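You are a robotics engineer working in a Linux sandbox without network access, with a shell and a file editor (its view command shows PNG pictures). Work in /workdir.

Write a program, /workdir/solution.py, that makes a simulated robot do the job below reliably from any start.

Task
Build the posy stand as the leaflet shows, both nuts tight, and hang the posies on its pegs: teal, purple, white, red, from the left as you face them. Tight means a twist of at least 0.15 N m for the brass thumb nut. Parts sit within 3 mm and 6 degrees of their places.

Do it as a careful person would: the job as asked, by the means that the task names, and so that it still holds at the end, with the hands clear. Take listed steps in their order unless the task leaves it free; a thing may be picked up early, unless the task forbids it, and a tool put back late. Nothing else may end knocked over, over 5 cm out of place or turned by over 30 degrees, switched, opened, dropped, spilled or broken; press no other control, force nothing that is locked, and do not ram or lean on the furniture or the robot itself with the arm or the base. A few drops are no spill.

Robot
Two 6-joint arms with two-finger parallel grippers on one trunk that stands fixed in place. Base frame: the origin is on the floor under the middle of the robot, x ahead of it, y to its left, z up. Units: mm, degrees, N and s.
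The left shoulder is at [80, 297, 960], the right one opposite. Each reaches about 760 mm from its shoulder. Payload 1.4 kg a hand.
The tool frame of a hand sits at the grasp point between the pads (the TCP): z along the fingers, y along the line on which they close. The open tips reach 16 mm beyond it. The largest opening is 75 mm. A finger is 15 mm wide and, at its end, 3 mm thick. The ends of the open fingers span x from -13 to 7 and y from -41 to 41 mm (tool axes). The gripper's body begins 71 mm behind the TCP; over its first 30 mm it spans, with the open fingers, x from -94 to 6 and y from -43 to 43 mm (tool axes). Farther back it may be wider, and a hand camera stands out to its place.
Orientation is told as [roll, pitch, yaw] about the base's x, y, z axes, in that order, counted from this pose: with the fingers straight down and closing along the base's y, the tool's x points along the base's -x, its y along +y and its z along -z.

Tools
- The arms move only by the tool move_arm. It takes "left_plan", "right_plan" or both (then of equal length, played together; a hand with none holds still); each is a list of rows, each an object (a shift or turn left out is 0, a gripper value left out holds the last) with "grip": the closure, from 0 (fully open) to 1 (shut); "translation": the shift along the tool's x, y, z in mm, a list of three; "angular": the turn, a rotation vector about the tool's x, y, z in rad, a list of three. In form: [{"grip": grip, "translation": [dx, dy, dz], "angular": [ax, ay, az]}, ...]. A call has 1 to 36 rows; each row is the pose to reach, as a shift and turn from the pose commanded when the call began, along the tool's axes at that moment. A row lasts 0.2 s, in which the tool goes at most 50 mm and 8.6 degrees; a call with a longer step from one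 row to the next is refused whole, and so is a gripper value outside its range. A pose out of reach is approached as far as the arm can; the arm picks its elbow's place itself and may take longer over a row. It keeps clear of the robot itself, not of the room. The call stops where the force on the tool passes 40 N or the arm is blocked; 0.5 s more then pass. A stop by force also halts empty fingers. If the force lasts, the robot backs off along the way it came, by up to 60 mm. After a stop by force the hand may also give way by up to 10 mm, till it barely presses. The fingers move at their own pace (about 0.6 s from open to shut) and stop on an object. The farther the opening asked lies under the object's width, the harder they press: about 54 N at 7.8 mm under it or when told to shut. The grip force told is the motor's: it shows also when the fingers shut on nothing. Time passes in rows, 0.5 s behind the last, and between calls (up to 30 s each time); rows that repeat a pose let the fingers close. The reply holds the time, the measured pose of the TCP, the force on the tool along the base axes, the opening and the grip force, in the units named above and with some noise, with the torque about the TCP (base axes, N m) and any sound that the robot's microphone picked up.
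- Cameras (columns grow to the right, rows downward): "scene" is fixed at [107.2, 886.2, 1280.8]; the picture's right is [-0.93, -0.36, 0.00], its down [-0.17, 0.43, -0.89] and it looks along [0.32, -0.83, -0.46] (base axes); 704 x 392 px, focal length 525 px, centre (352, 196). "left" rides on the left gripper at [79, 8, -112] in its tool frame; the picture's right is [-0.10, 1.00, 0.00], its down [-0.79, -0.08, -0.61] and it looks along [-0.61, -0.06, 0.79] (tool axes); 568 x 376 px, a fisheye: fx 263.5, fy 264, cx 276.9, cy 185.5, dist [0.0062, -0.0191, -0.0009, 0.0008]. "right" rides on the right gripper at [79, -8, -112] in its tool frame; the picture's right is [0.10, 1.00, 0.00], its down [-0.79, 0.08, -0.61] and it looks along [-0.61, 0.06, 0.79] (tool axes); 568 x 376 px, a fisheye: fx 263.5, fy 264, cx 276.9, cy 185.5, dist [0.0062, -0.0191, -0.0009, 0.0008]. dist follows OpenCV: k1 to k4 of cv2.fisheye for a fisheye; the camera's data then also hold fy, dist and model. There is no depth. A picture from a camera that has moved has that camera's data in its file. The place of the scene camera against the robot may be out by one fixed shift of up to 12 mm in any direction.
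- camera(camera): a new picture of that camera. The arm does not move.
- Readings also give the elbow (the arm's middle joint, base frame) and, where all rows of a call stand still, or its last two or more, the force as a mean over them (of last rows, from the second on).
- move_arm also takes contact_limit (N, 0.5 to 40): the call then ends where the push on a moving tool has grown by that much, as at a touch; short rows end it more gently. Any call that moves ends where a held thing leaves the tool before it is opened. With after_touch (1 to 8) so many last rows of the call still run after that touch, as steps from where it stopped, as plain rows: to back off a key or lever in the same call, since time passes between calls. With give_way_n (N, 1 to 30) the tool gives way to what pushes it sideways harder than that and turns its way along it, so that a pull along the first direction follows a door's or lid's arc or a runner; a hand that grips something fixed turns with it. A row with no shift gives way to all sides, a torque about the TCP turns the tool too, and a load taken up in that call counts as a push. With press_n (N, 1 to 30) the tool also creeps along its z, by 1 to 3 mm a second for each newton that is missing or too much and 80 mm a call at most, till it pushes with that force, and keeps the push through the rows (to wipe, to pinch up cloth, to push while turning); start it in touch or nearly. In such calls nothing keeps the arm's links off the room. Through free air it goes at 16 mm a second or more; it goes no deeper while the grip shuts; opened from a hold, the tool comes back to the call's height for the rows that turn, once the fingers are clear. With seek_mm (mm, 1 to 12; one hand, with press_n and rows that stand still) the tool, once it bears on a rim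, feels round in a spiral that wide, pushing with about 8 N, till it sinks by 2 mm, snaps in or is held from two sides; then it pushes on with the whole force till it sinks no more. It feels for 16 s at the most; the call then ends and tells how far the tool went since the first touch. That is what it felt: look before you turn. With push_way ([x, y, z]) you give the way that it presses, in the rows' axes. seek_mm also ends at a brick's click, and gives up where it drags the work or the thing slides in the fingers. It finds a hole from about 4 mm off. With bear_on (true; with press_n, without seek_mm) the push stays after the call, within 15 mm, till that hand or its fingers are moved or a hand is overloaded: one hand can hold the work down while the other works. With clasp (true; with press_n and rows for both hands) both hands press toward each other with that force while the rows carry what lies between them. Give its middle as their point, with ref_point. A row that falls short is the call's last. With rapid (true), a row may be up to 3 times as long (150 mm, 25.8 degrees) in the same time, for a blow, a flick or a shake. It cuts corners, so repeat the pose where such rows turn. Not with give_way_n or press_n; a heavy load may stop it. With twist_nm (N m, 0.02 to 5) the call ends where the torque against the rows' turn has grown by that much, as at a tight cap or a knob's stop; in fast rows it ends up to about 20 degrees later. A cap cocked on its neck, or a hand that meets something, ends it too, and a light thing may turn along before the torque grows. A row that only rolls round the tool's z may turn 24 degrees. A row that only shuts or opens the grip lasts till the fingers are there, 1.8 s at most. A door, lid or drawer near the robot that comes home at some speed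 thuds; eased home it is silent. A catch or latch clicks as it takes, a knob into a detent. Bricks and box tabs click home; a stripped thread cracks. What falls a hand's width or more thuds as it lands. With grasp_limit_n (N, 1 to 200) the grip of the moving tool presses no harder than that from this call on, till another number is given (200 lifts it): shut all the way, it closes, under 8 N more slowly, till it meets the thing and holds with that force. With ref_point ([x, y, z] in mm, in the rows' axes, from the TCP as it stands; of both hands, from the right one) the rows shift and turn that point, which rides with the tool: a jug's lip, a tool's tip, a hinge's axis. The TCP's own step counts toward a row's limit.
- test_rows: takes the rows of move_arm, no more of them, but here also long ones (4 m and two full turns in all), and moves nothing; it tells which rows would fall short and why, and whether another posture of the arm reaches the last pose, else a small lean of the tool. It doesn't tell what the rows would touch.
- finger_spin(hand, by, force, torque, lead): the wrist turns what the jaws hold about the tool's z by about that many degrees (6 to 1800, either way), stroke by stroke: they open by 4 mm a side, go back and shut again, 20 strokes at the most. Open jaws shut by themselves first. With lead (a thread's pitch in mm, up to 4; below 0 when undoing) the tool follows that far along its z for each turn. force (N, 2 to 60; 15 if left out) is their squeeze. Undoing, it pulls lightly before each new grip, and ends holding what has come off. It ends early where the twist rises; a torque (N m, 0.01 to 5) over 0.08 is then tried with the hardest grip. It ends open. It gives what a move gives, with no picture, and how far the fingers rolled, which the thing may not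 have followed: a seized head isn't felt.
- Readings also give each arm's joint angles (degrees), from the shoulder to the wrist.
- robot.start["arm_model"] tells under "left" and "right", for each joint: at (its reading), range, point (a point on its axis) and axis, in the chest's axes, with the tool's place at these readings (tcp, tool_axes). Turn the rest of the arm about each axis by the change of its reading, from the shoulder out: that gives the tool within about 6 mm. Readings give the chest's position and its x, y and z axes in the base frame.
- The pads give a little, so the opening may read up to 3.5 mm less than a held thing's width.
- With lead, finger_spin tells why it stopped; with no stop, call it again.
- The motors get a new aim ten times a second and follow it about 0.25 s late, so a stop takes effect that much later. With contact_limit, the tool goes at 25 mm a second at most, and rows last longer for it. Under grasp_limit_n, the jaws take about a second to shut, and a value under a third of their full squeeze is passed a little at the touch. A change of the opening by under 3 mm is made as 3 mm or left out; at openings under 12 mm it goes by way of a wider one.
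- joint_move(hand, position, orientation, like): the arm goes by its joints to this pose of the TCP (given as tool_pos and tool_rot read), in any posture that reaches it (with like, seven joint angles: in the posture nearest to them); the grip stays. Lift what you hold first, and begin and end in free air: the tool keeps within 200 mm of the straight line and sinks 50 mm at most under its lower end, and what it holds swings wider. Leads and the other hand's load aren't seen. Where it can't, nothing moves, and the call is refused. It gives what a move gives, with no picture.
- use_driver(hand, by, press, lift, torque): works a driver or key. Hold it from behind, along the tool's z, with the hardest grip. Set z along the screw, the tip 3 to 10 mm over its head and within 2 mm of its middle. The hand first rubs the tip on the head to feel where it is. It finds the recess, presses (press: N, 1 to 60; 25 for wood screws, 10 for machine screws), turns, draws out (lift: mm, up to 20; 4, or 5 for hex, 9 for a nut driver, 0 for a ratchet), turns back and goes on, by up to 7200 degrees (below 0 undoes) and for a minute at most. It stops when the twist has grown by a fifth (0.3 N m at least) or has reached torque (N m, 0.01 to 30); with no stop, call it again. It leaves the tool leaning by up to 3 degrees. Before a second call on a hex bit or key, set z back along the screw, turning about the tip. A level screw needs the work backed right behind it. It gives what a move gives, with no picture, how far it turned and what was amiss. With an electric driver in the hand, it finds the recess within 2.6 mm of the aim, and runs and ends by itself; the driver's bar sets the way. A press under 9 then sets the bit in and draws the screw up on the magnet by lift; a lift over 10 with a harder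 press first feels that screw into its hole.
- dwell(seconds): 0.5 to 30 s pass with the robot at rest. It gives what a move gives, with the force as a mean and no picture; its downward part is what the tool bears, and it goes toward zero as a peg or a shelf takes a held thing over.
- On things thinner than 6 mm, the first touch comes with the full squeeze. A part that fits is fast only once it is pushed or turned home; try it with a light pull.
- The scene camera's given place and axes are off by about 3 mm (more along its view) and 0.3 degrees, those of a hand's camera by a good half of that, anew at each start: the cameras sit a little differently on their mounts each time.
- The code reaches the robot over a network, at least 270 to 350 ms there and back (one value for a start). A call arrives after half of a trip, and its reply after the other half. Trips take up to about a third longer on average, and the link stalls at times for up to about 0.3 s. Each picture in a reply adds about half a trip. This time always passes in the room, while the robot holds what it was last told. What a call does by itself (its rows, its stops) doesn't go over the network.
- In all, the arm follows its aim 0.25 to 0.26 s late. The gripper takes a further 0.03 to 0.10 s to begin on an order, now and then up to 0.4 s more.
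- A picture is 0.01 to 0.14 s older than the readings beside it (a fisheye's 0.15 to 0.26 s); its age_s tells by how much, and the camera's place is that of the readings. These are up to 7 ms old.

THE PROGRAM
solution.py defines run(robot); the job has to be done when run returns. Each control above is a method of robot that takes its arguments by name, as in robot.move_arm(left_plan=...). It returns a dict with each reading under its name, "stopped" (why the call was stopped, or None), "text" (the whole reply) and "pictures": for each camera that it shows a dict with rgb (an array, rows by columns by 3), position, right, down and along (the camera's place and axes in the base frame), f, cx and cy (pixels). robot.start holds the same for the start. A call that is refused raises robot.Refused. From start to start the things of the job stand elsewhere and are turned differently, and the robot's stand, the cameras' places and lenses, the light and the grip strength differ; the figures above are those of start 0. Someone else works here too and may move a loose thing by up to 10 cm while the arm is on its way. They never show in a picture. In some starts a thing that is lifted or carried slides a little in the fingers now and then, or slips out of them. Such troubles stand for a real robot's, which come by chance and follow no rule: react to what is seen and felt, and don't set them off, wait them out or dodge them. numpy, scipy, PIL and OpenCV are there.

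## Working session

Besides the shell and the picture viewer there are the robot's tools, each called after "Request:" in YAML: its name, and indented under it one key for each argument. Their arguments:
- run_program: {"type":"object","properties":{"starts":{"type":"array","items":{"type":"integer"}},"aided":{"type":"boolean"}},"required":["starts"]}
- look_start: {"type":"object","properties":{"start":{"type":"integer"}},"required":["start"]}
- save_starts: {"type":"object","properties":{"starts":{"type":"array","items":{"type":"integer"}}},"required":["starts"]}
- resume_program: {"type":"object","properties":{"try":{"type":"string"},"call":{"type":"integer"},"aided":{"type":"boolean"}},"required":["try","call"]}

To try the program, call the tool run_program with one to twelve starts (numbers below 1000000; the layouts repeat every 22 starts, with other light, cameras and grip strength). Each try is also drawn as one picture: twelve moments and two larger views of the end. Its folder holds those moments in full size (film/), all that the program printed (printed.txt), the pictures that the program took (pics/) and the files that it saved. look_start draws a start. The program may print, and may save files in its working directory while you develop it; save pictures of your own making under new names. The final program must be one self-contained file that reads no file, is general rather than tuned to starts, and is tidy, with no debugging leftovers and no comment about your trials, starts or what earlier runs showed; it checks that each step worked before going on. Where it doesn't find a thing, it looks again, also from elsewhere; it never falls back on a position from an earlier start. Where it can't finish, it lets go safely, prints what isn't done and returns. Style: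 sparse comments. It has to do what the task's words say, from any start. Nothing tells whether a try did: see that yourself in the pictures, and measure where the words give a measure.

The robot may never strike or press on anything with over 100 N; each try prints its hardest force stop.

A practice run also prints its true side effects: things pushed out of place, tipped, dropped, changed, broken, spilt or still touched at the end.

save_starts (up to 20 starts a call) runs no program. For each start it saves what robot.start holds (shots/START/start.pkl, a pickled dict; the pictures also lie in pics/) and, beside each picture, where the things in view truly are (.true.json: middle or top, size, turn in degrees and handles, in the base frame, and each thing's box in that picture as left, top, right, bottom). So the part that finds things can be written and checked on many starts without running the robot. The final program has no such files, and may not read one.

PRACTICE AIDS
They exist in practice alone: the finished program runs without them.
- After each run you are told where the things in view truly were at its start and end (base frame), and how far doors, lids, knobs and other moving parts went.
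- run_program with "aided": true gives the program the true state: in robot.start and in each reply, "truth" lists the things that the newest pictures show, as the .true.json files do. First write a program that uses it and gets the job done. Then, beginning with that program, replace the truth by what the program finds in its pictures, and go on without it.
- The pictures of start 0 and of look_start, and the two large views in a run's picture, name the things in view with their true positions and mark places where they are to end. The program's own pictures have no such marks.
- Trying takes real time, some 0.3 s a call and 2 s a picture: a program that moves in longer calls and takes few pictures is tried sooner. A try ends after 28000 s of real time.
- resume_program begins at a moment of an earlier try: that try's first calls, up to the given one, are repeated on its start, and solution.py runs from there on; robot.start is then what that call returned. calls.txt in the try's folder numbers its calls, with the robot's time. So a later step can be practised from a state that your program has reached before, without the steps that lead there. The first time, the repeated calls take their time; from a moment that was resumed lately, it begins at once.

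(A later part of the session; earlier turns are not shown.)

View /workdir/view/a.png

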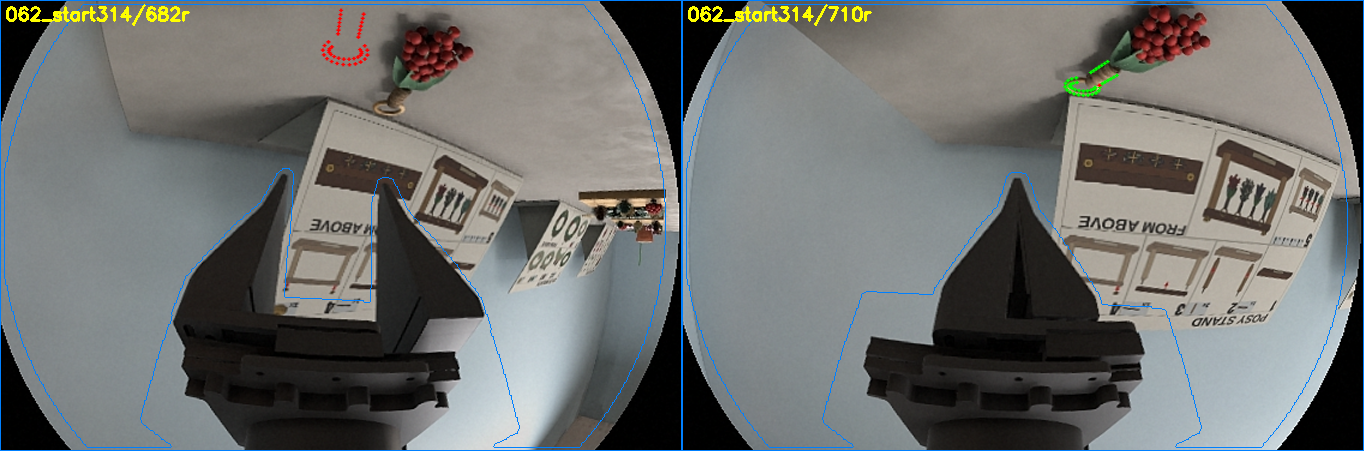

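```bash
cd /workdir/dev; wc -l src/*; cat src/g_handling.py
```

```text
      0 src/__pycache__
    183 src/a_geometry.py
    172 src/b_shapes.py
    213 src/c_vision.py
    201 src/d_filter.py
    257 src/e_search.py
    267 src/f_motion.py
    402 src/g_handling.py
    519 src/h_job.py
   2214 total


# Picking and placing

HOVER, EASY_REACH = 45.0, np.array([380, 40])
# Place, yaw and pitch of the holds on a posy's stem that keep the fingers off its leaves and its ring.
STEM_HOLDS = ((14, 0, 36), (19, 0, 28), (22, 0, 15), (23, 0, 0), (25, 0, -14), (27, 0, -30), (29, 0, -43), (30, 0, -49),
              (31, 180, 15), (28, 180, 0), (25, 180, -14), (23, 180, -30), (22, 180, -43), (21, 180, -49))


def fingertips(kind):
    return np.vstack([finger(side, kind.width + 9, FINGER[:1]) for side in (-1, 1)])


def holds(kind, places, yaws, pitches, tip=3.5, rolls=(0,)):
    """Tool poses in the frame of a lying part, with the fingertips this high over the table and the camera clear."""
    x, *turns = grid(places, yaws, pitches, rolls).T
    R = hand_pose((0, 0, 0), *turns)
    pad, lowest = carry(R, (-2, 0, 12)), carry(R, fingertips(kind))[..., 2].min(1)
    G = shift(x - pad[:, 0], -pad[:, 1], tip - kind.rest - lowest) @ R
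    return G[box_distance(carry(G, BALLS[-1, 1:4]), kind.solids[0]) > BALLS[-1, 4] - 3]


def any_holds(kind):
    """Costs and holds for merely moving a part."""
    if kind is POSY:
        G = np.vstack([holds(kind, *hold, rolls=(0, -18, 18)) for hold in STEM_HOLDS])
    else:
        G = holds(kind, {POST: (50, 80, 110, 140), RAIL: (0, -60, 60, -120, 120), NUT: 0}[kind],
                  range(0, 360, 20 if kind is NUT else 180), (41, 36, 28, 15, 0, -14, -30, -43, -49))
    lever = np.abs(G[:, 0, 3] - kind.middle[0])
    return lever / 300 + 1.5 * (lever > 90) + 0.5 * np.abs(G[:, 2, 2] + 0.98) + 5 * np.abs(G[:, 2, 1]), G


def strain(arm, tools):
    """A cost for how near the arm comes to its limits over each series of poses."""
    room = arm.room(tools).min(-1)
    return np.where(room > 3.5, 1 - np.minimum(room, 16) / 16, np.inf)


def cheapest(moves, ends, stop):
    """The cheapest series of (spot, way) from spot 0, where each way takes a part up and puts it down."""
    so_far, links, best, least = np.r_[0, stop[1:] + np.inf], [], [], np.inf
    for _ in range(4):
        total = so_far[:, None] + ends
        if total.min() < least:
            least, (spot, way) = total.min(), np.unravel_index(total.argmin(), total.shape)
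            best = [(spot, moves.shape[1] + way)]
            for sources, ways in links[::-1]:
                way = ways[spot]
                best[:0], spot = [(sources[way], way), (spot, way)], sources[way]
        taken = so_far[:, None] + moves
        put = taken.min(0) + moves
        links.append((taken.argmin(0), put.argmin(1)))
        so_far = put.min(1) + stop
    return best


def raised(T, heights):
    """Each of the poses T at each of these heights above it."""
    return shift(z=np.array(heights, float)) @ T[..., None, :, :]


class Handler(Rig):
    """Finds, picks up and moves the parts."""

    def __init__(self, robot):
        super().__init__(robot)
        self.ground, self.goal, self.reserved, self.setbacks = None, None, [], 0

    def survey(self):
        world = self.world
        for arm in world.arms:
            self.park(arm)
            self.grip(arm, 0)
            arm.camera.local = inv(arm.chain.tool(arm.q)) @ camera_pose(self.picture(arm))
        views = [((340, 170, 1040), -20, -20, 0), ((400, 110, 1000), -35, -25, 15), ((330, 120, 930), 25, -25, -10),
                 ((400, 120, 900), -80, -10, 0), ((400, 150, 920), -20, -55, -15), ((330, 200, 890), -35, 8, 0)]
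        for arm in world.arms:
            for (x, y, z), yaw, pitch, roll in views:
                self.travel(arm, hand_pose((x, y * arm.side, z), yaw * arm.side, pitch, roll * arm.side))
                self.look(arm)
            self.park(arm)
        for part in world.parts:
            self.find(part)
        self.bound_ground()

    def bound_ground(self):
        """Keeps the work to the stretch of table on which the parts lie."""
        world = self.world
        ends = np.vstack([carry(p.pose, p.kind.cloud) for p in world.parts])
        back = carry(world.base.pose, BASE.cloud)[:, 0].max()
        self.ground = box((max(185, ends[:, 0].min()), ends[:, 1].min() - 5), (back + 10, ends[:, 1].max() + 45))
        # The leaflet leans back behind the base.
        self.walls.append(box((back + 80, world.base.pose[1, 3] - 330, 800), (1200, 1200, 1020)))

    def find(self, part):
        """Looks for a missing part wherever it is likeliest to be, and then again from another side."""
        while not part.sure:
            part.searches += 1
            if part.searches > 40:
                raise DeadEnd("can't find the " + part.name)
            span = part.kind.length / 3 + np.array([0, 100])
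            if (part.known and part.searches % 5) or (part.parent and part.searches % 5 == 3):
                spot = carry(part.pose, part.kind.centre)
                before, along = unit(part.seen_from - spot), part.pose[:3, 0] * part.kind.length / 200
                self.inspect(spot, lambda v: -2 * np.abs(v[:, 2] - 0.7) - 2 * ramp(v @ before, 0.9, 0.97)
                             - np.abs(v @ along), 160 + span, [part])
            else:
                part.lose()
                spot = max(part.PLACES, key=lambda p: part.odds @ part.near(p, 50))
                part.odds *= 1 - 0.4 * part.near(spot, 60)
                if part.kind is BASE:
                    self.inspect(spot, lambda v: -2 * np.abs(v[:, 2] - 0.5), (300, 420), self.world.parts)
                else:
                    self.inspect(spot, lambda v: v[:, 2], 230 + span)

    def inspect(self, target, prefer, distance, skip=()):
        """Looks at a point with whichever free hand gets the better view."""
        rng = self.rng
        for arm in sorted(self.world.arms, key=lambda a: rng.normal(0, 60) - target[1] * a.side):
            other = self.world.other(arm)
            if not arm.held:
                if not other.held:
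                    self.park(other)
                T = self.viewpoint(arm, target, lambda v: prefer(v) + 0.5 * rng.random(len(v)), distance, skip=skip)
                if T is not None:
                    self.grip(arm, 0)
                    self.travel(arm, T)
                    return self.look(arm)[1]
        return {}

    def tightness(self, arm, tools, opening, obstacles, least=1.5):
        """A cost for how near the arm comes to things at these poses, and to where it has had a mishap."""
        q, room = arm.joints(tools)
        clear = self.clearance(arm, q, opening, None, obstacles, True) - least
        if clear.min() < 0 or room.min() < 1:
            return np.inf
        repeats = sum(np.any(np.less(gap(T, tools), [[30], [20]]).all(0)) for owner, T in self.mishaps if owner is arm)
        return ramp(clear.min(), 4, 0) + 2 * ramp(clear[-1], 16, 0) + repeats

    def spots(self, part):
        """Free places on the table for a part, with the room around each: now, and off what is reserved."""
        cells = grid(*(np.arange(lo, hi, 4) for lo, hi in self.ground.T), [TABLE + 12])
        count, kind = 30000 if part.kind in (POST, RAIL) else 3000, part.kind
        rng = np.random.default_rng(self.setbacks)
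        xy = rng.uniform(*self.ground, (count, 2))
        poses = shift(*xy.T, TABLE + kind.rest) @ spin(Z, rng.uniform(-180, 180, count))
        points = carry(poses, np.unique(kind.cloud * (1, 1, 0), axis=0))[..., :2]
        space, rooms = np.minimum(20 - box_distance(cells[:, :2], self.ground), 40), []
        for things in (self.obstacles(None, [part]), self.reserved):
            for T, bounds in things:
                space = np.minimum(space, box_distance(carry(inv(T), cells), bounds))
            plan = np.pad(space.reshape(len(np.unique(cells[:, 0])), -1), 1)
            index = np.clip(np.int32((points - self.ground[0]) / 4 + 1.5), 0, np.array(plan.shape) - 1)
            rooms.append(plan[index[..., 0], index[..., 1]].min(1))
        chosen = np.union1d(*(np.flatnonzero(room > 16)[:800] for room in rooms))
        return poses[chosen], rooms[0][chosen], rooms[1][chosen]

    def in_the_way(self, part, things):
        points = carry(part.pose, part.kind.cloud)
        return any(box_distance(carry(inv(T), points), bounds).min() < 10 for T, bounds in things)

    def plan(self, part, options):
        """The first of the fewest and easiest moves that end with a part taken by one of the options.

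        An option is a cost, an arm and a hold. Gives arm, hold and where to put the part (None: keep it).
        """
        kind, obstacles = part.kind, self.obstacles(None, [part])
        poses, room, lasting = self.spots(part)
        distance, angle = gap(part.pose, poses)
        stop = np.r_[np.inf, 3 - room / 40 + distance / 700 + angle / 300 * (kind is not NUT)]
        stay = np.where(np.r_[not self.in_the_way(part, self.reserved), lasting > 16], 0, np.inf)
        poses = np.concatenate([part.pose[None], poses])
        ways = [(cost, arm, G) for arm in self.world.arms for cost, G in zip(*any_holds(kind))]
        moves, ways, whim = len(ways), ways + options, min(0.15 * self.setbacks, 1)
        costs = np.array([cost + self.rng.uniform(0, whim) + strain(arm, raised(poses @ G, (0, HOVER)))
                          for cost, arm, G in ways]).T
        costs[:, moves:] += stay[:, None]
        checked, fresh = set(), [(0, way) for way in np.flatnonzero(costs[0] < np.inf)]
        for _ in range(400):
            for spot, way in fresh:
                _, arm, G = ways[way]
                tight = self.tightness(arm, raised(poses[spot] @ G, (0, 20, HOVER)), kind.width + 9,
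                                       obstacles + (self.coming(part) if way >= moves else []))
                costs[spot, way] += tight
                if spot and tight > 0.5:
                    distance, angle = gap(poses[spot], poses[1:])
                    costs[1:, way] += 0.3 * ((distance < 40) & (angle < 30))
                    stop[1:] += 0.03 * (distance < 40)
            checked.update(fresh)
            steps = cheapest(costs[:, :moves], costs[:, moves:], stop)
            fresh = [step for step in steps if step not in checked]
            if not steps:
                break
            if not fresh:
                return (*ways[steps[0][1]][1:], poses[steps[1][0]] if len(steps) > 1 else None)
        raise Setback("can't get a good hold on the " + part.name)

    def plan_turn(self, part):
        """Arm, hold and pose of release that tip a part toward upright by up to a quarter turn, or just move it."""
        kind, P, rng, count = part.kind, part.pose, self.rng, 6000
        obstacles, (spots, room, _) = self.obstacles(None, [part]), self.spots(part)
        chosen = rng.integers(len(spots), size=count)
        turn = rng.uniform(66 if kind is NUT else 48, 90, count) * (rng.random(count) < 0.9)
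        heading = np.arctan2(-P[0, 2], P[1, 2]) / DEG + (P[2, 2] < -0.7) * rng.uniform(0, 360, count)
        frame = pose(p=carry(P, kind.centre)) @ spin(Z, heading if kind is NUT else np.full(count, yaw_of(P)))
        hand = hand_pose((0, 0, 0), 90 * (kind is NUT) + 180 * rng.integers(2, size=count), rng.uniform(-50, 44, count))
        G = inv(P) @ frame @ hand @ shift(1, 0, -14)
        ends = spots[chosen] @ spin(X, turn) @ inv(frame) @ P
        lowest = np.c_[carry(ends, kind.cloud)[..., 2], carry(ends @ G, fingertips(kind))[..., 2] - 2].min(1)
        ends = shift(z=TABLE - lowest) @ ends
        tools = np.concatenate([raised(T @ G, (0, 20, HOVER)) for T in (P, ends)], 1)
        leeway = room[chosen] + np.minimum(-box_distance(place(ends)[:, :2], self.ground), 60)
        gain = turn / 15 + leeway / (20 if kind is NUT else 60) - gap(P, ends)[0] / 200
        costs = [strain(arm, tools) for arm in self.world.arms] - gain
        for a, i in zip(*np.unravel_index(np.argsort(costs, None)[:1500], costs.shape)):
            arm = self.world.arms[a]
            if (costs[a, i] < np.inf and self.tightness(arm, tools[i], kind.width + 9, obstacles) < np.inf
                    and self.graspable(kind, spots[chosen[i]], obstacles, 1.3)):
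                return arm, G[i], ends[i]
        return None

    def coming(self, part):
        """What will stand in the room by the time that this part is needed."""
        return [] if self.goal is None else [(self.goal, b) for b in FRAME[:{RAIL: 2, POSY: 4}.get(part.kind, 3)]]

    def graspable(self, kind, at, obstacles, effort=np.inf):
        return any(strain(arm, T) < 0.4 * effort and self.tightness(arm, T, kind.width + 9, obstacles) < effort
                   for arm in self.world.arms for T in raised(at @ any_holds(kind)[1], (0, 20, HOVER)))

    def free_up(self, part):
        """Gets a part to lie the right way up where a hand can take it."""
        for _ in range(8):
            self.find(part)
            wrong_way = upset(part.kind, part.pose)
            if not wrong_way and self.graspable(part.kind, part.pose, self.obstacles(None, [part])):
                return
            turn = wrong_way and self.plan_turn(part)
            if turn:
                self.move(part, *turn)
            else:
                self.tease_out(part)
        raise Setback("can't get at the " + part.name)

    def make_ready(self, part, options):
        """Moves a part until it lies clear and one of the options can take it. Gives that arm and hold."""
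        for _ in range(6):
            self.free_up(part)
            arm, G, T = self.plan(part, options)
            if T is None:
                return arm, G
            self.move(part, arm, G, T)
        raise Setback("can't get a good hold on the " + part.name)

    def move(self, part, arm, G, T):
        self.pick(arm, part, G)
        self.put_down(arm, T)

    def plan_shove(self, part):
        """Arm and poses in which its shut fingertips move a part: from behind it, or else pressing on it."""
        kind, rng, count = part.kind, self.rng, 6000
        obstacles, centre = self.obstacles(None, [part]), carry(part.pose, kind.centre)
        ways, behind = carry(spin(Z, rng.uniform(0, 360, count)), X), rng.random(count) < 0.7
        moved = carry(part.pose, kind.cloud[::3]) + np.multiply.outer([7, 18, 35], ways)[:, :, None]
        room = np.min([box_distance(carry(inv(T), moved), bounds).min(-1) for T, bounds in obstacles], 0)
        along = rng.uniform(*kind.solids[0][:, 0] + (9, -9), count) - kind.centre[0]
        along *= rng.random(count) < 0.7
        run_up = behind * rng.uniform(18, 55, count)
        tips = centre + np.outer(along, part.pose[:3, 0]) - run_up[:, None] * ways
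        tips[:, 2] = np.where(behind, TABLE + 6, tips[:, 2] + kind.width / 2)
        start = hand_pose(tips, *rng.uniform((-180, -50, -20), (180, 20, 20), (count, 3)).T) @ shift(1, 0, -16)
        end = pose(p=np.maximum(run_up + 20, 35)[:, None] * ways) @ start
        tools = np.concatenate([raised(start, (HOVER, 0)), raised(end, (0, HOVER))], 1)
        inward = ways[:, :2] @ (EASY_REACH - centre[:2])
        gain = (np.minimum(room, 25).sum(0) / 10 + inward / 60 + 4 * behind - 3 * start[:, 2, 2]
                - 3 * np.abs(along) / kind.length)
        costs = [strain(arm, tools) for arm in self.world.arms] - gain + run_up / 30
        for a, i in zip(*np.unravel_index(np.argsort(costs, None), costs.shape)):
            arm = self.world.arms[a]
            landing = self.obstacles(None) if behind[i] else obstacles
            if costs[a, i] < np.inf and all(self.tightness(arm, T, 0, things) < np.inf
                                            for T, things in ((tools[i, :2], landing), (tools[i, 2:], obstacles))):
                return arm, tools[i], 0 if behind[i] else 3
        part.lose()
        raise Setback("can't get at the " + part.name)

    def tease_out(self, part):
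        """Shoves a part that no hold can get at into the open."""
        (arm, tools, press), before = self.plan_shove(part), carry(part.pose, part.kind.centre)
        self.make_way(arm, tools)
        self.grip(arm, 0)
        self.travel(arm, tools[0])
        self.confirm(arm, part)
        tools = pose(p=(carry(part.pose, part.kind.centre) - before) * (1, 1, 0)) @ tools
        with self.close_work(arm):
            self.settle(arm, shift(z=12) @ tools[1], 1.5, tries=2)
            for T in shift(z=-2 * press) @ tools[1:3]:
                self.line(arm, T, 4, (place(T), -press * Z))
        self.line(arm, shift(z=HOVER) @ arm.pose)
        part.lose()

    def fetch(self, part, options):
        arm, G = self.make_ready(part, options)
        self.pick(arm, part, G)
        return arm

    def make_way(self, arm, tools):
        """Parks the other arm if it is near any of these poses."""
        other = self.world.other(arm)
        points, radii = self.body(arm, through(arm.q, *self.reach(arm, tools)), 40, self.load_of(arm))
        if self.apart(points, radii, other, other.q).min() < 50:
            self.park(other)

    def confirm(self, arm, part):
        """Measures a lying part from close by, with a second look from higher up if in doubt."""
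        start = arm.pose
        for height in (0, 50):
            if height and arm.room(shift(z=height) @ start) > 2:
                self.travel(arm, shift(z=height) @ start)
            part.loosen(level(part.kind, part.pose) * scatter((2.5, 2.5, 0), (0, 0, 2)))
            view, seen = self.look(arm)
            if seen[part]:
                return
        part.lose()
        self.world.search(view, arm, [part])
        raise Setback("the %s isn't where it was" % part.name)

    def pick(self, arm, part, G):
        width = part.kind.width
        self.make_way(arm, raised(part.pose @ G, (HOVER, 0)))
        q = self.reach(arm, raised(part.pose @ G, (0, 20)))
        opening = next(width + extra for extra in (22, 16, 12, 9) if extra == 9 or self.clearance(
            arm, q, width + extra, None, self.obstacles(arm, [part]), True).min() > min(extra / 4, 5))
        self.grip(arm, max(opening, 45))
        self.travel(arm, shift(z=HOVER) @ part.pose @ G)
        self.confirm(arm, part)
        self.grip(arm, opening)
        with self.close_work(arm):
            self.settle(arm, shift(z=28) @ part.pose @ G, 1.5, tries=2)
            self.settle(arm, part.pose @ G, 1.0, tries=2)
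            self.grip(arm, 0)
            if abs(arm.opening - width + 1) > 3.5:
                part.lose()
                raise Setback("missed the " + part.name)
        self.seize(arm, part, G)
        self.line(arm, shift(z=HOVER) @ arm.pose, 10)

    def seize(self, arm, part, G):
        """The pads centre and square the part; it stays as it lay along them."""
        part.lay_as = inv(lying(part.kind, part.pose)) @ part.pose if upset(part.kind, part.pose) else np.eye(4)
        d = nudge_of(inv(arm.pose) @ part.pose @ G) * (1, 0, 1, 0, 1, 0)
        local = nudge(d) @ inv(G)
        play = scatter((1.5, 0.4, 1.5), (0.6, 1.5, 0.6) if part.kind in (POST, RAIL) else (3, 3, 3))
        part.reset(arm, local, twists(inv(local)) * play)
        arm.held = part

    def check_hold(self, arm, *watchers):
        """Measures anew how the part lies in the fingers, as it may have slid."""
        part = arm.held
        for width in (1, 2.5):
            part.loosen(width * twists(inv(part.offset)) * scatter((2, 0.05, 2), (0.1, 3, 0.1)))
            if self.sees(part, arm, *watchers):
                return True
        return False

    def sees(self, part, *eyes):
        return any([self.look(eye)[1].get(part) for eye in eyes])

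    def put_down(self, arm, T):
        part = arm.held
        self.make_way(arm, raised(T @ inv(part.offset), (HOVER, 0)))
        self.travel(arm, shift(z=HOVER) @ T @ inv(part.offset))
        seen, flat = self.check_hold(arm), T[2, 2] > 0.9999
        with self.close_work(arm):
            self.line(arm, shift(z=8) @ T @ inv(part.offset))
            self.line(arm, shift(z=-2) @ T @ inv(part.offset), 4)
        self.let_go(arm, part.kind.width + (12 if flat else 9))
        part.lay(part.pose, 2, 2)
        if not (seen and flat):
            part.lose()
        if not flat:
            self.line(arm, arm.pose @ shift(z=-25), 5)
        self.line(arm, shift(z=HOVER) @ arm.pose)

    def lay_aside(self, arm):
        """Puts the held part, the way up that it lay, on the nearest free place where it can be taken again."""
        part, obstacles = arm.held, self.obstacles(arm)
        spots, room, _ = self.spots(part)
        poses = spots @ part.lay_as
        distance, angle = gap(part.pose, poses)
        tools = raised(poses @ inv(part.offset), (0, 20, HOVER))
        costs = strain(arm, tools) - room / 40 + distance / 300 + angle / 200
        for i in np.argsort(costs)[:300]:
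            if (costs[i] + self.tightness(arm, tools[i], part.kind.width + 12, obstacles, -3) < np.inf
                    and self.graspable(part.kind, spots[i], obstacles)):
                return self.put_down(arm, poses[i])
        raise Setback("no place to put the %s down" % part.name)

    def let_go(self, arm, opening):
        arm.held = None
        self.grip(arm, opening)wc: src/__pycache__: Is a directory
```

```bash
cd /workdir/dev; cat src/a_geometry.py src/f_motion.py
```

```text
"""Builds the posy stand and hangs the posies on it.

Edge models of the parts are fitted to the hand cameras' pictures. One Kalman filter holds the
parts' poses and the arms' calibration, and all moves are planned on that estimate.
Lengths are in mm; poses are 4x4 matrices, singly or in stacks.
"""
from contextlib import contextmanager, suppress
from copy import copy
from functools import lru_cache, partial
from itertools import product
from types import SimpleNamespace

import cv2
import numpy as np
from numpy.linalg import inv, norm
from scipy.spatial.transform import Rotation

X, Y, Z = np.eye(3)
DEG = np.pi / 180
TABLE = 740.0


# Geometry

def unit(v):
    return v / np.maximum(norm(v, axis=-1, keepdims=True), 1e-12)


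def pose(R=np.eye(3), p=(0, 0, 0)):
    T = np.tile(np.eye(4), np.broadcast_shapes(np.shape(R)[:-2], np.shape(p)[:-1]) + (1, 1))
    T[..., :3, :3], T[..., :3, 3] = R, p
    return T


def shift(x=0.0, y=0.0, z=0.0):
    return pose(p=np.stack(np.broadcast_arrays(x, y, z), -1))


def spin(axis, degrees):
    K, a = np.cross(np.eye(3), axis), np.asarray(degrees)[..., None, None] * DEG
    return pose(np.eye(3) + np.sin(a) * K + (1 - np.cos(a)) * (K @ K))


def about(point, axis, degrees):
    return pose(p=point) @ spin(axis, degrees) @ pose(p=-np.asarray(point))


def place(T):
    return T[..., :3, 3]


def carry(T, points):
    origin = place(T)[..., None, :] if np.ndim(points) > 1 else place(T)
    return np.asarray(points, float) @ np.swapaxes(T[..., :3, :3], -1, -2) + origin


def nudge(d):
    d = np.array(d, float)
    return pose(Rotation.from_rotvec(d[..., 3:]).as_matrix(), d[..., :3])


def nudge_of(T):
    return np.concatenate([place(T), Rotation.from_matrix(T[..., :3, :3]).as_rotvec()], -1)


def twists(T):
    """Maps small motions in the frame T to twists about the world's origin."""
    A = np.zeros((6, 6))
    A[:3, :3] = A[3:, 3:] = T[:3, :3]
    A[:3, 3:] = np.cross(place(T), T[:3, :3].T).T
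    return A


def blend(A, B, shares):
    return A @ nudge(np.multiply.outer(shares, nudge_of(inv(A) @ B)))


def gap(A, B):
    """Distance and angle in degrees between two poses."""
    d = nudge_of(inv(A) @ B)
    return norm(d[..., :3], axis=-1), norm(d[..., 3:], axis=-1) / DEG


def yaw_of(T):
    return np.arctan2(T[..., 1, 0], T[..., 0, 0]) / DEG


def wrap(degrees, period=360.0):
    return (degrees + period / 2) % period - period / 2


def hand_pose(p, yaw=0.0, pitch=0.0, roll=0.0):
    return pose(p=p) @ spin(Z, yaw) @ spin(Y, pitch) @ spin(X, roll) @ spin(Y, 180)


def scatter(mm, degrees):
    return np.r_[np.broadcast_to(mm, 3), np.broadcast_to(degrees, 3) * DEG]


def grid(*axes):
    return np.stack(np.meshgrid(*axes, indexing="ij"), -1).reshape(-1, len(axes)).astype(float)


def box(lo, hi):
    return np.array([lo, hi], float)


def corners(bounds):
    return grid(*bounds.T)


def lattice(bounds):
    return grid(*(np.linspace(lo, hi, 2 + int((hi - lo) / 18)) for lo, hi in bounds.T))


def box_distance(points, bounds):
    d = np.maximum(bounds[0] - points, points - bounds[1])
    return norm(np.maximum(d, 0), axis=-1) + np.minimum(d.max(-1), 0)


def crosses(starts, ends, bounds, grow=0.0):
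    step = ends - starts
    step = np.where(np.abs(step) < 1e-9, 1e-9, step)
    a, b = (bounds[0] - grow - starts) / step, (bounds[1] + grow - starts) / step
    enter, leave = np.minimum(a, b).max(-1), np.maximum(a, b).min(-1)
    return (enter < leave) & (leave > 0) & (enter < 1)


class Chain:
    """Kinematics of one arm: base yaw, shoulder, elbow, wrist pitch, wrist yaw, roll."""
    LINKS = np.array([[0, 0, 0], [20, 0, 0], [0, 0, 264], [245, 0, 60], [74, 0, 0], [0, 0, 0]], float)
    AXES = np.array([Z, Y, Y, Y, Z, X])
    TOOL = shift(166.25, 0, -44) @ spin(Y, 90)
    LOW = np.array([-140, -88, -64, -88, -88, -118]) * DEG
    HIGH = np.array([140, 118, 85, 88, 88, 118]) * DEG
    MASSES = ((1, (0, 0, 132), 1.4), (2, (122, 0, 30), 1.0), (3, (37, 0, 0), 0.45),
              (4, (36, 0, 0), 0.4), (6, (-40, 0, -90), 0.7))
    STIFFNESS = np.array([80, 80, 80, 10, 10, 10]) * 1e3

    def __init__(self, root):
        self.root = np.array(root, float)

    def frames(self, q):
        T, out = pose(p=self.root), []
        for i, (link, axis) in enumerate(zip(self.LINKS, self.AXES)):
            T = T @ pose(p=link) @ spin(axis, q[..., i] / DEG)
            out.append(T)
        return np.array(out + [T @ self.TOOL])

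    def tool(self, q):
        return self.frames(q)[6]

    def screws(self, frames):
        axes = np.einsum("nij,nj->ni", frames[:6, :3, :3], self.AXES)
        return np.r_[np.cross(place(frames[:6]), axes).T, axes.T]

    def torques(self, frames, point, force):
        return self.screws(frames).T @ np.r_[force, np.cross(point, force)]

    def weights(self, q):
        """Gravity's torque on each joint in N m."""
        frames = self.frames(q)
        return sum(self.torques(frames, carry(frames[link], p), -9.81e-3 * kg * Z) * (np.arange(6) <= link)
                   for link, p, kg in self.MASSES)

    def solve(self, T, offsets=0.0):
        """Joint angles for a tool pose, and the room to the nearest limit in degrees."""
        w = carry(T, (-44, 0, -166.25)) - self.root
        yaw = np.arctan2(w[..., 1], w[..., 0])
        R = spin(Z, -yaw / DEG) @ T
        dip = np.arctan2(-R[..., 2, 2], R[..., 0, 2])
        bend = np.arcsin(np.clip(R[..., 1, 2], -1, 1))
        s, c = np.sin(dip), np.cos(dip)
        roll = np.arctan2(s * R[..., 0, 1] + c * R[..., 2, 1], -s * R[..., 0, 0] - c * R[..., 2, 0])
        r, h = np.hypot(w[..., 0], w[..., 1]) - 20 - 74 * c, w[..., 2] + 74 * s
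        upper, fore, d = 264.0, np.hypot(245, 60), np.hypot(r, h)
        at_shoulder = np.arccos(np.clip((upper ** 2 + d * d - fore ** 2) / (2 * upper * d), -1, 1))
        at_elbow = np.arccos(np.clip((upper ** 2 + fore ** 2 - d * d) / (2 * upper * fore), -1, 1))
        shoulder = np.arctan2(r, h) - at_shoulder
        elbow = np.pi / 2 - at_elbow + np.arctan2(60, 245)
        q = np.stack([yaw, shoulder, elbow, dip - shoulder - elbow, bend, roll], -1) - offsets
        room = np.minimum(q - self.LOW, self.HIGH - q).min(-1) / DEG
        return q, np.minimum(room, (upper + fore - 4 - d) / 2)


# Motion

PEDESTAL, TRUNK = box((-300, -700, 0), (158, 700, 893)), box((-300, -700, 0), (125, 700, 1300))
SHAKE = np.outer([1, -0.85, 0.7, -0.55, 0.4, -0.25, 0.1, 0], [0.5, 0.6, -0.8, 0.8, 0.8, 0.8]) * DEG


class Setback(Exception):
    """A step went wrong in a way that a fresh attempt may mend."""


class DeadEnd(Exception):
    """The job can't be finished."""


def eased(path, tools, mm, degrees):
    """Spreads a path of joint angles over rows, starting and ending gently."""
    distance, angle = gap(tools[:-1], tools[1:])
    cost = np.max([distance / mm, angle / degrees, np.abs(np.diff(path, axis=0)).max(1) / DEG / degrees], 0)
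    length = np.r_[0, np.cumsum(cost + 1e-9)]
    t = np.linspace(0, 1, int(1.5 * length[-1]) + 3)[1:]
    return np.stack([np.interp(t * t * (3 - 2 * t) * length[-1], length, joint) for joint in path.T], 1)


def through(*points):
    legs = [np.linspace(a, b, 2 + int(np.abs(b - a).max() / (2 * DEG)))[1:] for a, b in zip(points, points[1:])]
    return np.vstack([points[0]] + legs)


class Rig:
    """Moves the arms on the estimate and keeps them off the things."""

    def __init__(self, robot):
        self.robot, self.world = robot, World(robot.start)
        self.rng = np.random.default_rng(1)
        self.walls, self.mishaps = [PEDESTAL, TRUNK], []

    def obstacles(self, arm, skip=()):
        out, base = [(np.eye(4), b) for b in self.walls], self.world.base
        adrift = 15 * max(base.misses - 1, 0) if base.known else 30
        for part in self.world.parts:
            if (part.known or part.parent) and part not in skip and not (arm and part.rides_on(arm)):
                T, doubt = part.pose, adrift * part.rides_on(base) + 8 * (not part.known)
                out += [(T, b + [[-doubt], [doubt]]) for b in part.kind.boxes]
        return out

    def body(self, arm, q, opening, load=None):
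        """Points with radii that cover the arm, and its load, at each of these joint angles."""
        frames = arm.frames(q)
        hand = np.vstack([PALM, finger(-1, opening), finger(1, opening)] + ([] if load is None else [load]))
        balls = np.stack([carry(frames[int(b[0])], b[1:4]) for b in BALLS[4:]], -2)
        return (np.concatenate([balls, carry(frames[6], hand)], -2),
                np.r_[BALLS[4:, 4], np.full(len(PALM), 3), np.zeros(len(hand) - len(PALM))])

    def apart(self, points, radii, arm, q):
        """Clearance of such points from an arm at the joint angles q."""
        frames = arm.frames(q)
        balls = np.array([carry(frames[int(b[0])], b[1:4]) for b in BALLS])
        hand = carry(inv(frames[6]), points)
        gaps = [norm(points - ball, axis=-1) - r for ball, r in zip(balls, BALLS[:, 4])]
        wide = arm.opening / 2 + np.array([9, 25])
        gaps += [box_distance(hand, box((-30, -wide[0], -15), (7, wide[0], 16))),
                 box_distance(hand, box((-62, -wide[1], -68), (7, wide[1], -15))),
                 box_distance(hand, box((-94, -48, -101), (7, 48, -61)))]
        return (np.min(gaps, 0) - radii).min(-1)

    def clearance(self, arm, q, opening=None, load=None, obstacles=None, alone=False):
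        points, radii = self.body(arm, q, arm.opening if opening is None else opening, load)
        other = self.world.other(arm)
        least = np.inf if alone else self.apart(points, radii, other, other.q) - 14
        # The robot keeps clear of itself by its readings, not by where the hand truly is.
        least = np.minimum(least, box_distance(carry(arm.chain.tool(q), PALM), PEDESTAL).min(-1) - 8)
        # The elbow and forearm stay high above everything but the other arm.
        points, radii = points[..., 5:, :], radii[5:]
        least = np.minimum(least, (points[..., 2] - TABLE - radii).min(-1) + 2)
        low, high = (points - radii[:, None]).min(1) - 35, (points + radii[:, None]).max(1) + 35
        for T, bounds in self.obstacles(arm) if obstacles is None else obstacles:
            middle, half = carry(T, bounds.mean(0)), np.abs(T[:3, :3]) @ np.ptp(bounds, axis=0) / 2
            near = ((middle + half > low) & (middle - half < high)).all(1)
            if near.any():
                gaps = box_distance((points[near] - place(T)) @ T[:3, :3], bounds) - radii
                least[near] = np.minimum(least[near], gaps.min(1))
        return least

    def load_of(self, arm):
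        return carry(arm.held.offset, arm.held.kind.cloud) if arm.held else None

    def route(self, arm, goal):
        """Bends the straight path in joint space until it is free. Gives it and the clearance that it lacks."""
        load, obstacles, rng = self.load_of(arm), self.obstacles(arm), self.rng
        ends = self.clearance(arm, np.array([arm.q, goal]), None, load, obstacles)

        def rated(stops):
            path = through(*stops)
            points = place(arm.chain.tool(path))
            near = [norm(points - points[i], axis=1) + 200 * norm(path - path[i], axis=1) for i in (0, -1)]
            wanted = np.minimum(22, np.minimum(ends[0] + 0.1 * near[0], ends[1] + 0.1 * near[1]) - 1.5)
            clear = self.clearance(arm, path, None, load, obstacles)
            lack = np.maximum(wanted - clear, 0)
            return SimpleNamespace(stops=stops, path=path, lack=lack.max(), cost=lack @ lack + 2 * len(path),
                                   free=np.all(clear > np.minimum(0.4 * wanted, wanted - 1)))

        best = now = straight = rated(arm.q + np.outer([0, 0.15, 0.4, 0.6, 0.85, 1], goal - arm.q))
        for attempt in range(600):
            if best.free and best.lack <= attempt / 25:
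                return best.path, best.lack
            now = straight if attempt % 120 == 0 else now
            first, last = np.sort(rng.integers(1, 5, 2))
            stops, size = now.stops.copy(), rng.uniform(0.1, 1) * min(1.5, 0.3 + now.lack / 25)
            step = size * (rng.normal(0, 55, 3) + (-35, 0, 35))
            turn = nudge(size * rng.normal(0, 1, 6) * scatter(0, 14))
            stops[first:last + 1], room = arm.chain.solve(pose(p=step) @ arm.chain.tool(stops[first:last + 1]) @ turn)
            if room.min() > -15:
                stops[1:-1] = np.clip(stops[1:-1], Chain.LOW + DEG, Chain.HIGH - DEG)
                now = min(now, rated(stops), key=lambda r: r.cost)
                best = min(best, now, key=lambda r: (not r.free, r.cost))
        raise Setback("no free way for the %s arm" % arm.name)

    def note(self, reply, driven):
        for arm in self.world.arms:
            arm.follow(arm.reading(reply), arm is driven)
            arm.opening, arm.twist = reply[arm.name + "_gripper_width"], reply[arm.name + "_ft_torque"][2]

    def play(self, arm, path, grips=None, **options):
        """Commands these joint angles, one a row."""
        for first in range(0, len(path), 36):
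            tools = arm.chain.tool(np.array(path[first:first + 36]))
            rows = [{"translation": d[:3].tolist(), "angular": d[3:].tolist()} for d in nudge_of(inv(arm.aim) @ tools)]
            for row, grip in zip(rows, grips[first:] if grips else ()):
                row["grip"] = grip
            try:
                reply = self.robot.move_arm(**{arm.name + "_plan": rows}, **options)
            except self.robot.Refused as refusal:
                raise Setback(refusal)
            self.note(reply, None if grips else arm)
            trouble = reply["stopped"] or self.fell_short(arm, reply)
            arm.aim = arm.reading(reply) if trouble else tools[-1]
            for holder in self.world.arms:
                if holder.held and not grips and holder.opening < holder.held.kind.width - 6:
                    part, holder.held = holder.held, None
                    part.lose()
                    raise Setback("the %s slipped out" % part.name)
            if trouble:
                self.mishaps.append((arm, arm.pose))
                raise Setback(trouble)

    def fell_short(self, arm, reply):
        """Tells of a row that wasn't reached, and then makes the measured pose the commanded one."""
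        if "out of reach" not in reply["text"]:
            return None
        with suppress(self.robot.Refused):
            self.robot.joint_move(hand=arm.name, position=reply[arm.name + "_tool_pos"],
                                  orientation=reply[arm.name + "_tool_rot"], like=reply[arm.name + "_joint angles"])
        return "the %s arm fell short" % arm.name

    def command(self, arm):
        return arm.chain.solve(arm.aim)[0]

    def lead(self, arm, q, push=None):
        """How far the soft joints are commanded past q to bear the load and to push (point, force)."""
        frames, part = arm.frames(q), arm.held
        loads = [push] if push else []
        if part:
            loads.append((carry(frames[6] @ part.offset, part.kind.middle), part.kind.weight * Z))
        return arm.bias + sum(arm.chain.torques(frames, *load) for load in loads) / Chain.STIFFNESS

    def follow(self, arm, path, mm, degrees, push=None, shake=0.0):
        """Runs along a path that starts where the arm is. A fading shake at its end frees the joints."""
        start, end = self.command(arm) - arm.q, self.lead(arm, path[-1], push)
        length = np.r_[0, np.cumsum(norm(np.diff(path, axis=0), axis=1) + 1e-6)]
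        path = path + start + np.outer(length / length[-1], end - start)
        rows = eased(path, arm.chain.tool(path), mm, degrees)
        self.play(arm, np.vstack([rows, rows[-1] + shake * SHAKE if shake else rows[-1:]]))

    def reach(self, arm, T):
        q, room = arm.joints(T)
        if room.min() < -1:
            raise Setback("out of the %s arm's reach" % arm.name)
        return q

    def travel(self, arm, T):
        path, lack = self.route(arm, self.reach(arm, T))
        self.follow(arm, path, *np.array((26, 4.5) if arm.held else (36, 5.5)) / (1 + lack / 10))

    def curve(self, arm, tools, mm, degrees, push=None, shake=0.0):
        """Runs through tool poses, the first of which is about where the tool is."""
        self.follow(arm, np.vstack([arm.q, self.reach(arm, tools)[1:]]), mm, degrees, push, shake)

    def line(self, arm, T, mm=14.0, push=None, shake=0.0):
        self.follow(arm, self.reach(arm, blend(arm.pose, T, np.linspace(0, 1, 12))), mm, 3, push, shake)

    def settle(self, arm, T, within, point=(0, 0, 0), tries=4):
        """Brings this point of the tool, in free air, to where it is at the pose T."""
        for _ in range(tries):
            self.line(arm, T, 10, shake=1.0)
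            lag = np.clip(self.reach(arm, T) - arm.q, -1.5 * DEG, 1.5 * DEG)
            arm.bias += lag * (0.25 + 0.5 * ramp(np.abs(lag), 0.3 * DEG, 0.9 * DEG))
            if norm((carry(T, point) - carry(arm.pose, point)) * (1, 1, 0.6)) < within:
                return True
        return False

    @contextmanager
    def close_work(self, arm):
        """After a setback in here, the hand backs out straight to where it began."""
        start = arm.pose
        try:
            yield
        except Setback:
            self.mishaps.append((arm, arm.pose))
            if not arm.held:
                self.grip(arm, 45)
            self.line(arm, start, 6)
            raise

    def grip(self, arm, opening, limit=200):
        closure = float(np.clip(1 - opening / 75, 0, 1))
        self.play(arm, [self.command(arm)] * 2, [closure] * 2, grasp_limit_n=limit)

    def picture(self, arm):
        return self.robot.camera(camera=arm.name)["pictures"][arm.name]

    def look(self, arm):
        view, base = self.world.view(arm, self.picture(arm)), self.world.base
        seen = self.world.observe(view, arm)
        outcomes = [seen.get(part) for part in self.world.frame()]
        votes = outcomes.count(True) - outcomes.count(False)
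        base.misses = 0 if votes > 0 else base.misses + (votes < 0)
        if base.misses > 3:
            base.lose()
            raise Setback("the base isn't where it was")
        return view, seen

    def park(self, arm):
        T = hand_pose((270, 390 * arm.side, 1010), 20 * arm.side, -10)
        if gap(arm.pose, T)[0] > 30:
            self.travel(arm, T)

    def viewpoint(self, arm, target, prefer, distance=(150, 230), avoid=(), skip=()):
        """A tool pose from which the camera sees the target; prefer rates the directions toward the camera."""
        count, rng, other = 3000, self.rng, self.world.other(arm)
        toward = np.arctan2(*(target - arm.chain.root)[1::-1]) / DEG
        R = hand_pose((0, 0, 0), toward + rng.uniform(-70, 70, count), rng.uniform(-80, 10, count),
                      rng.uniform(-35, 35, count))
        side, up = rng.uniform(-0.65, 0.65, count), rng.uniform(0.1, 0.5, count)
        ray = unit(np.c_[np.tan(side), -np.tan(up), np.ones(count)])
        far = rng.uniform(*distance, count)
        seen_at = carry(arm.camera.offset, ray * far[:, None])
        tools = pose(p=target - np.einsum("nij,nj->ni", R[:, :3, :3], seen_at)) @ R
        q, room = arm.joints(tools)
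        eyes = carry(tools, place(arm.camera.offset))
        merit = (prefer(unit(eyes - target)) - far / 400 + np.minimum(room, 12) / 30
                 - ramp(np.hypot(0.55 * side, up), 0.36, 0.22) - 0.08 * norm(q - arm.q, axis=1))
        order = [i for i in np.argsort(-merit) if room[i] > 3][:240]
        obstacles, hiding = self.obstacles(arm), self.obstacles(arm, skip)
        for first in range(0, len(order), 30):
            chosen = np.array(order[first:first + 30])
            free = self.clearance(arm, q[chosen], None, self.load_of(arm), obstacles) > 22
            for busy in avoid:
                free &= self.apart(*self.body(arm, q[chosen], arm.opening), other, busy) > 36
            sight = target + (eyes[chosen] - target)[:, None] * np.linspace(0.2, 1, 12)[:, None]
            free &= self.apart(sight, 0, other, avoid[-1] if len(avoid) else other.q) > 4
            for T, bounds in hiding:
                free &= ~crosses(carry(inv(T), sight[:, 0]), carry(inv(T), sight[:, -1]), bounds, 3)
            if free.any():
                return tools[chosen[free][0]]
        return None
```

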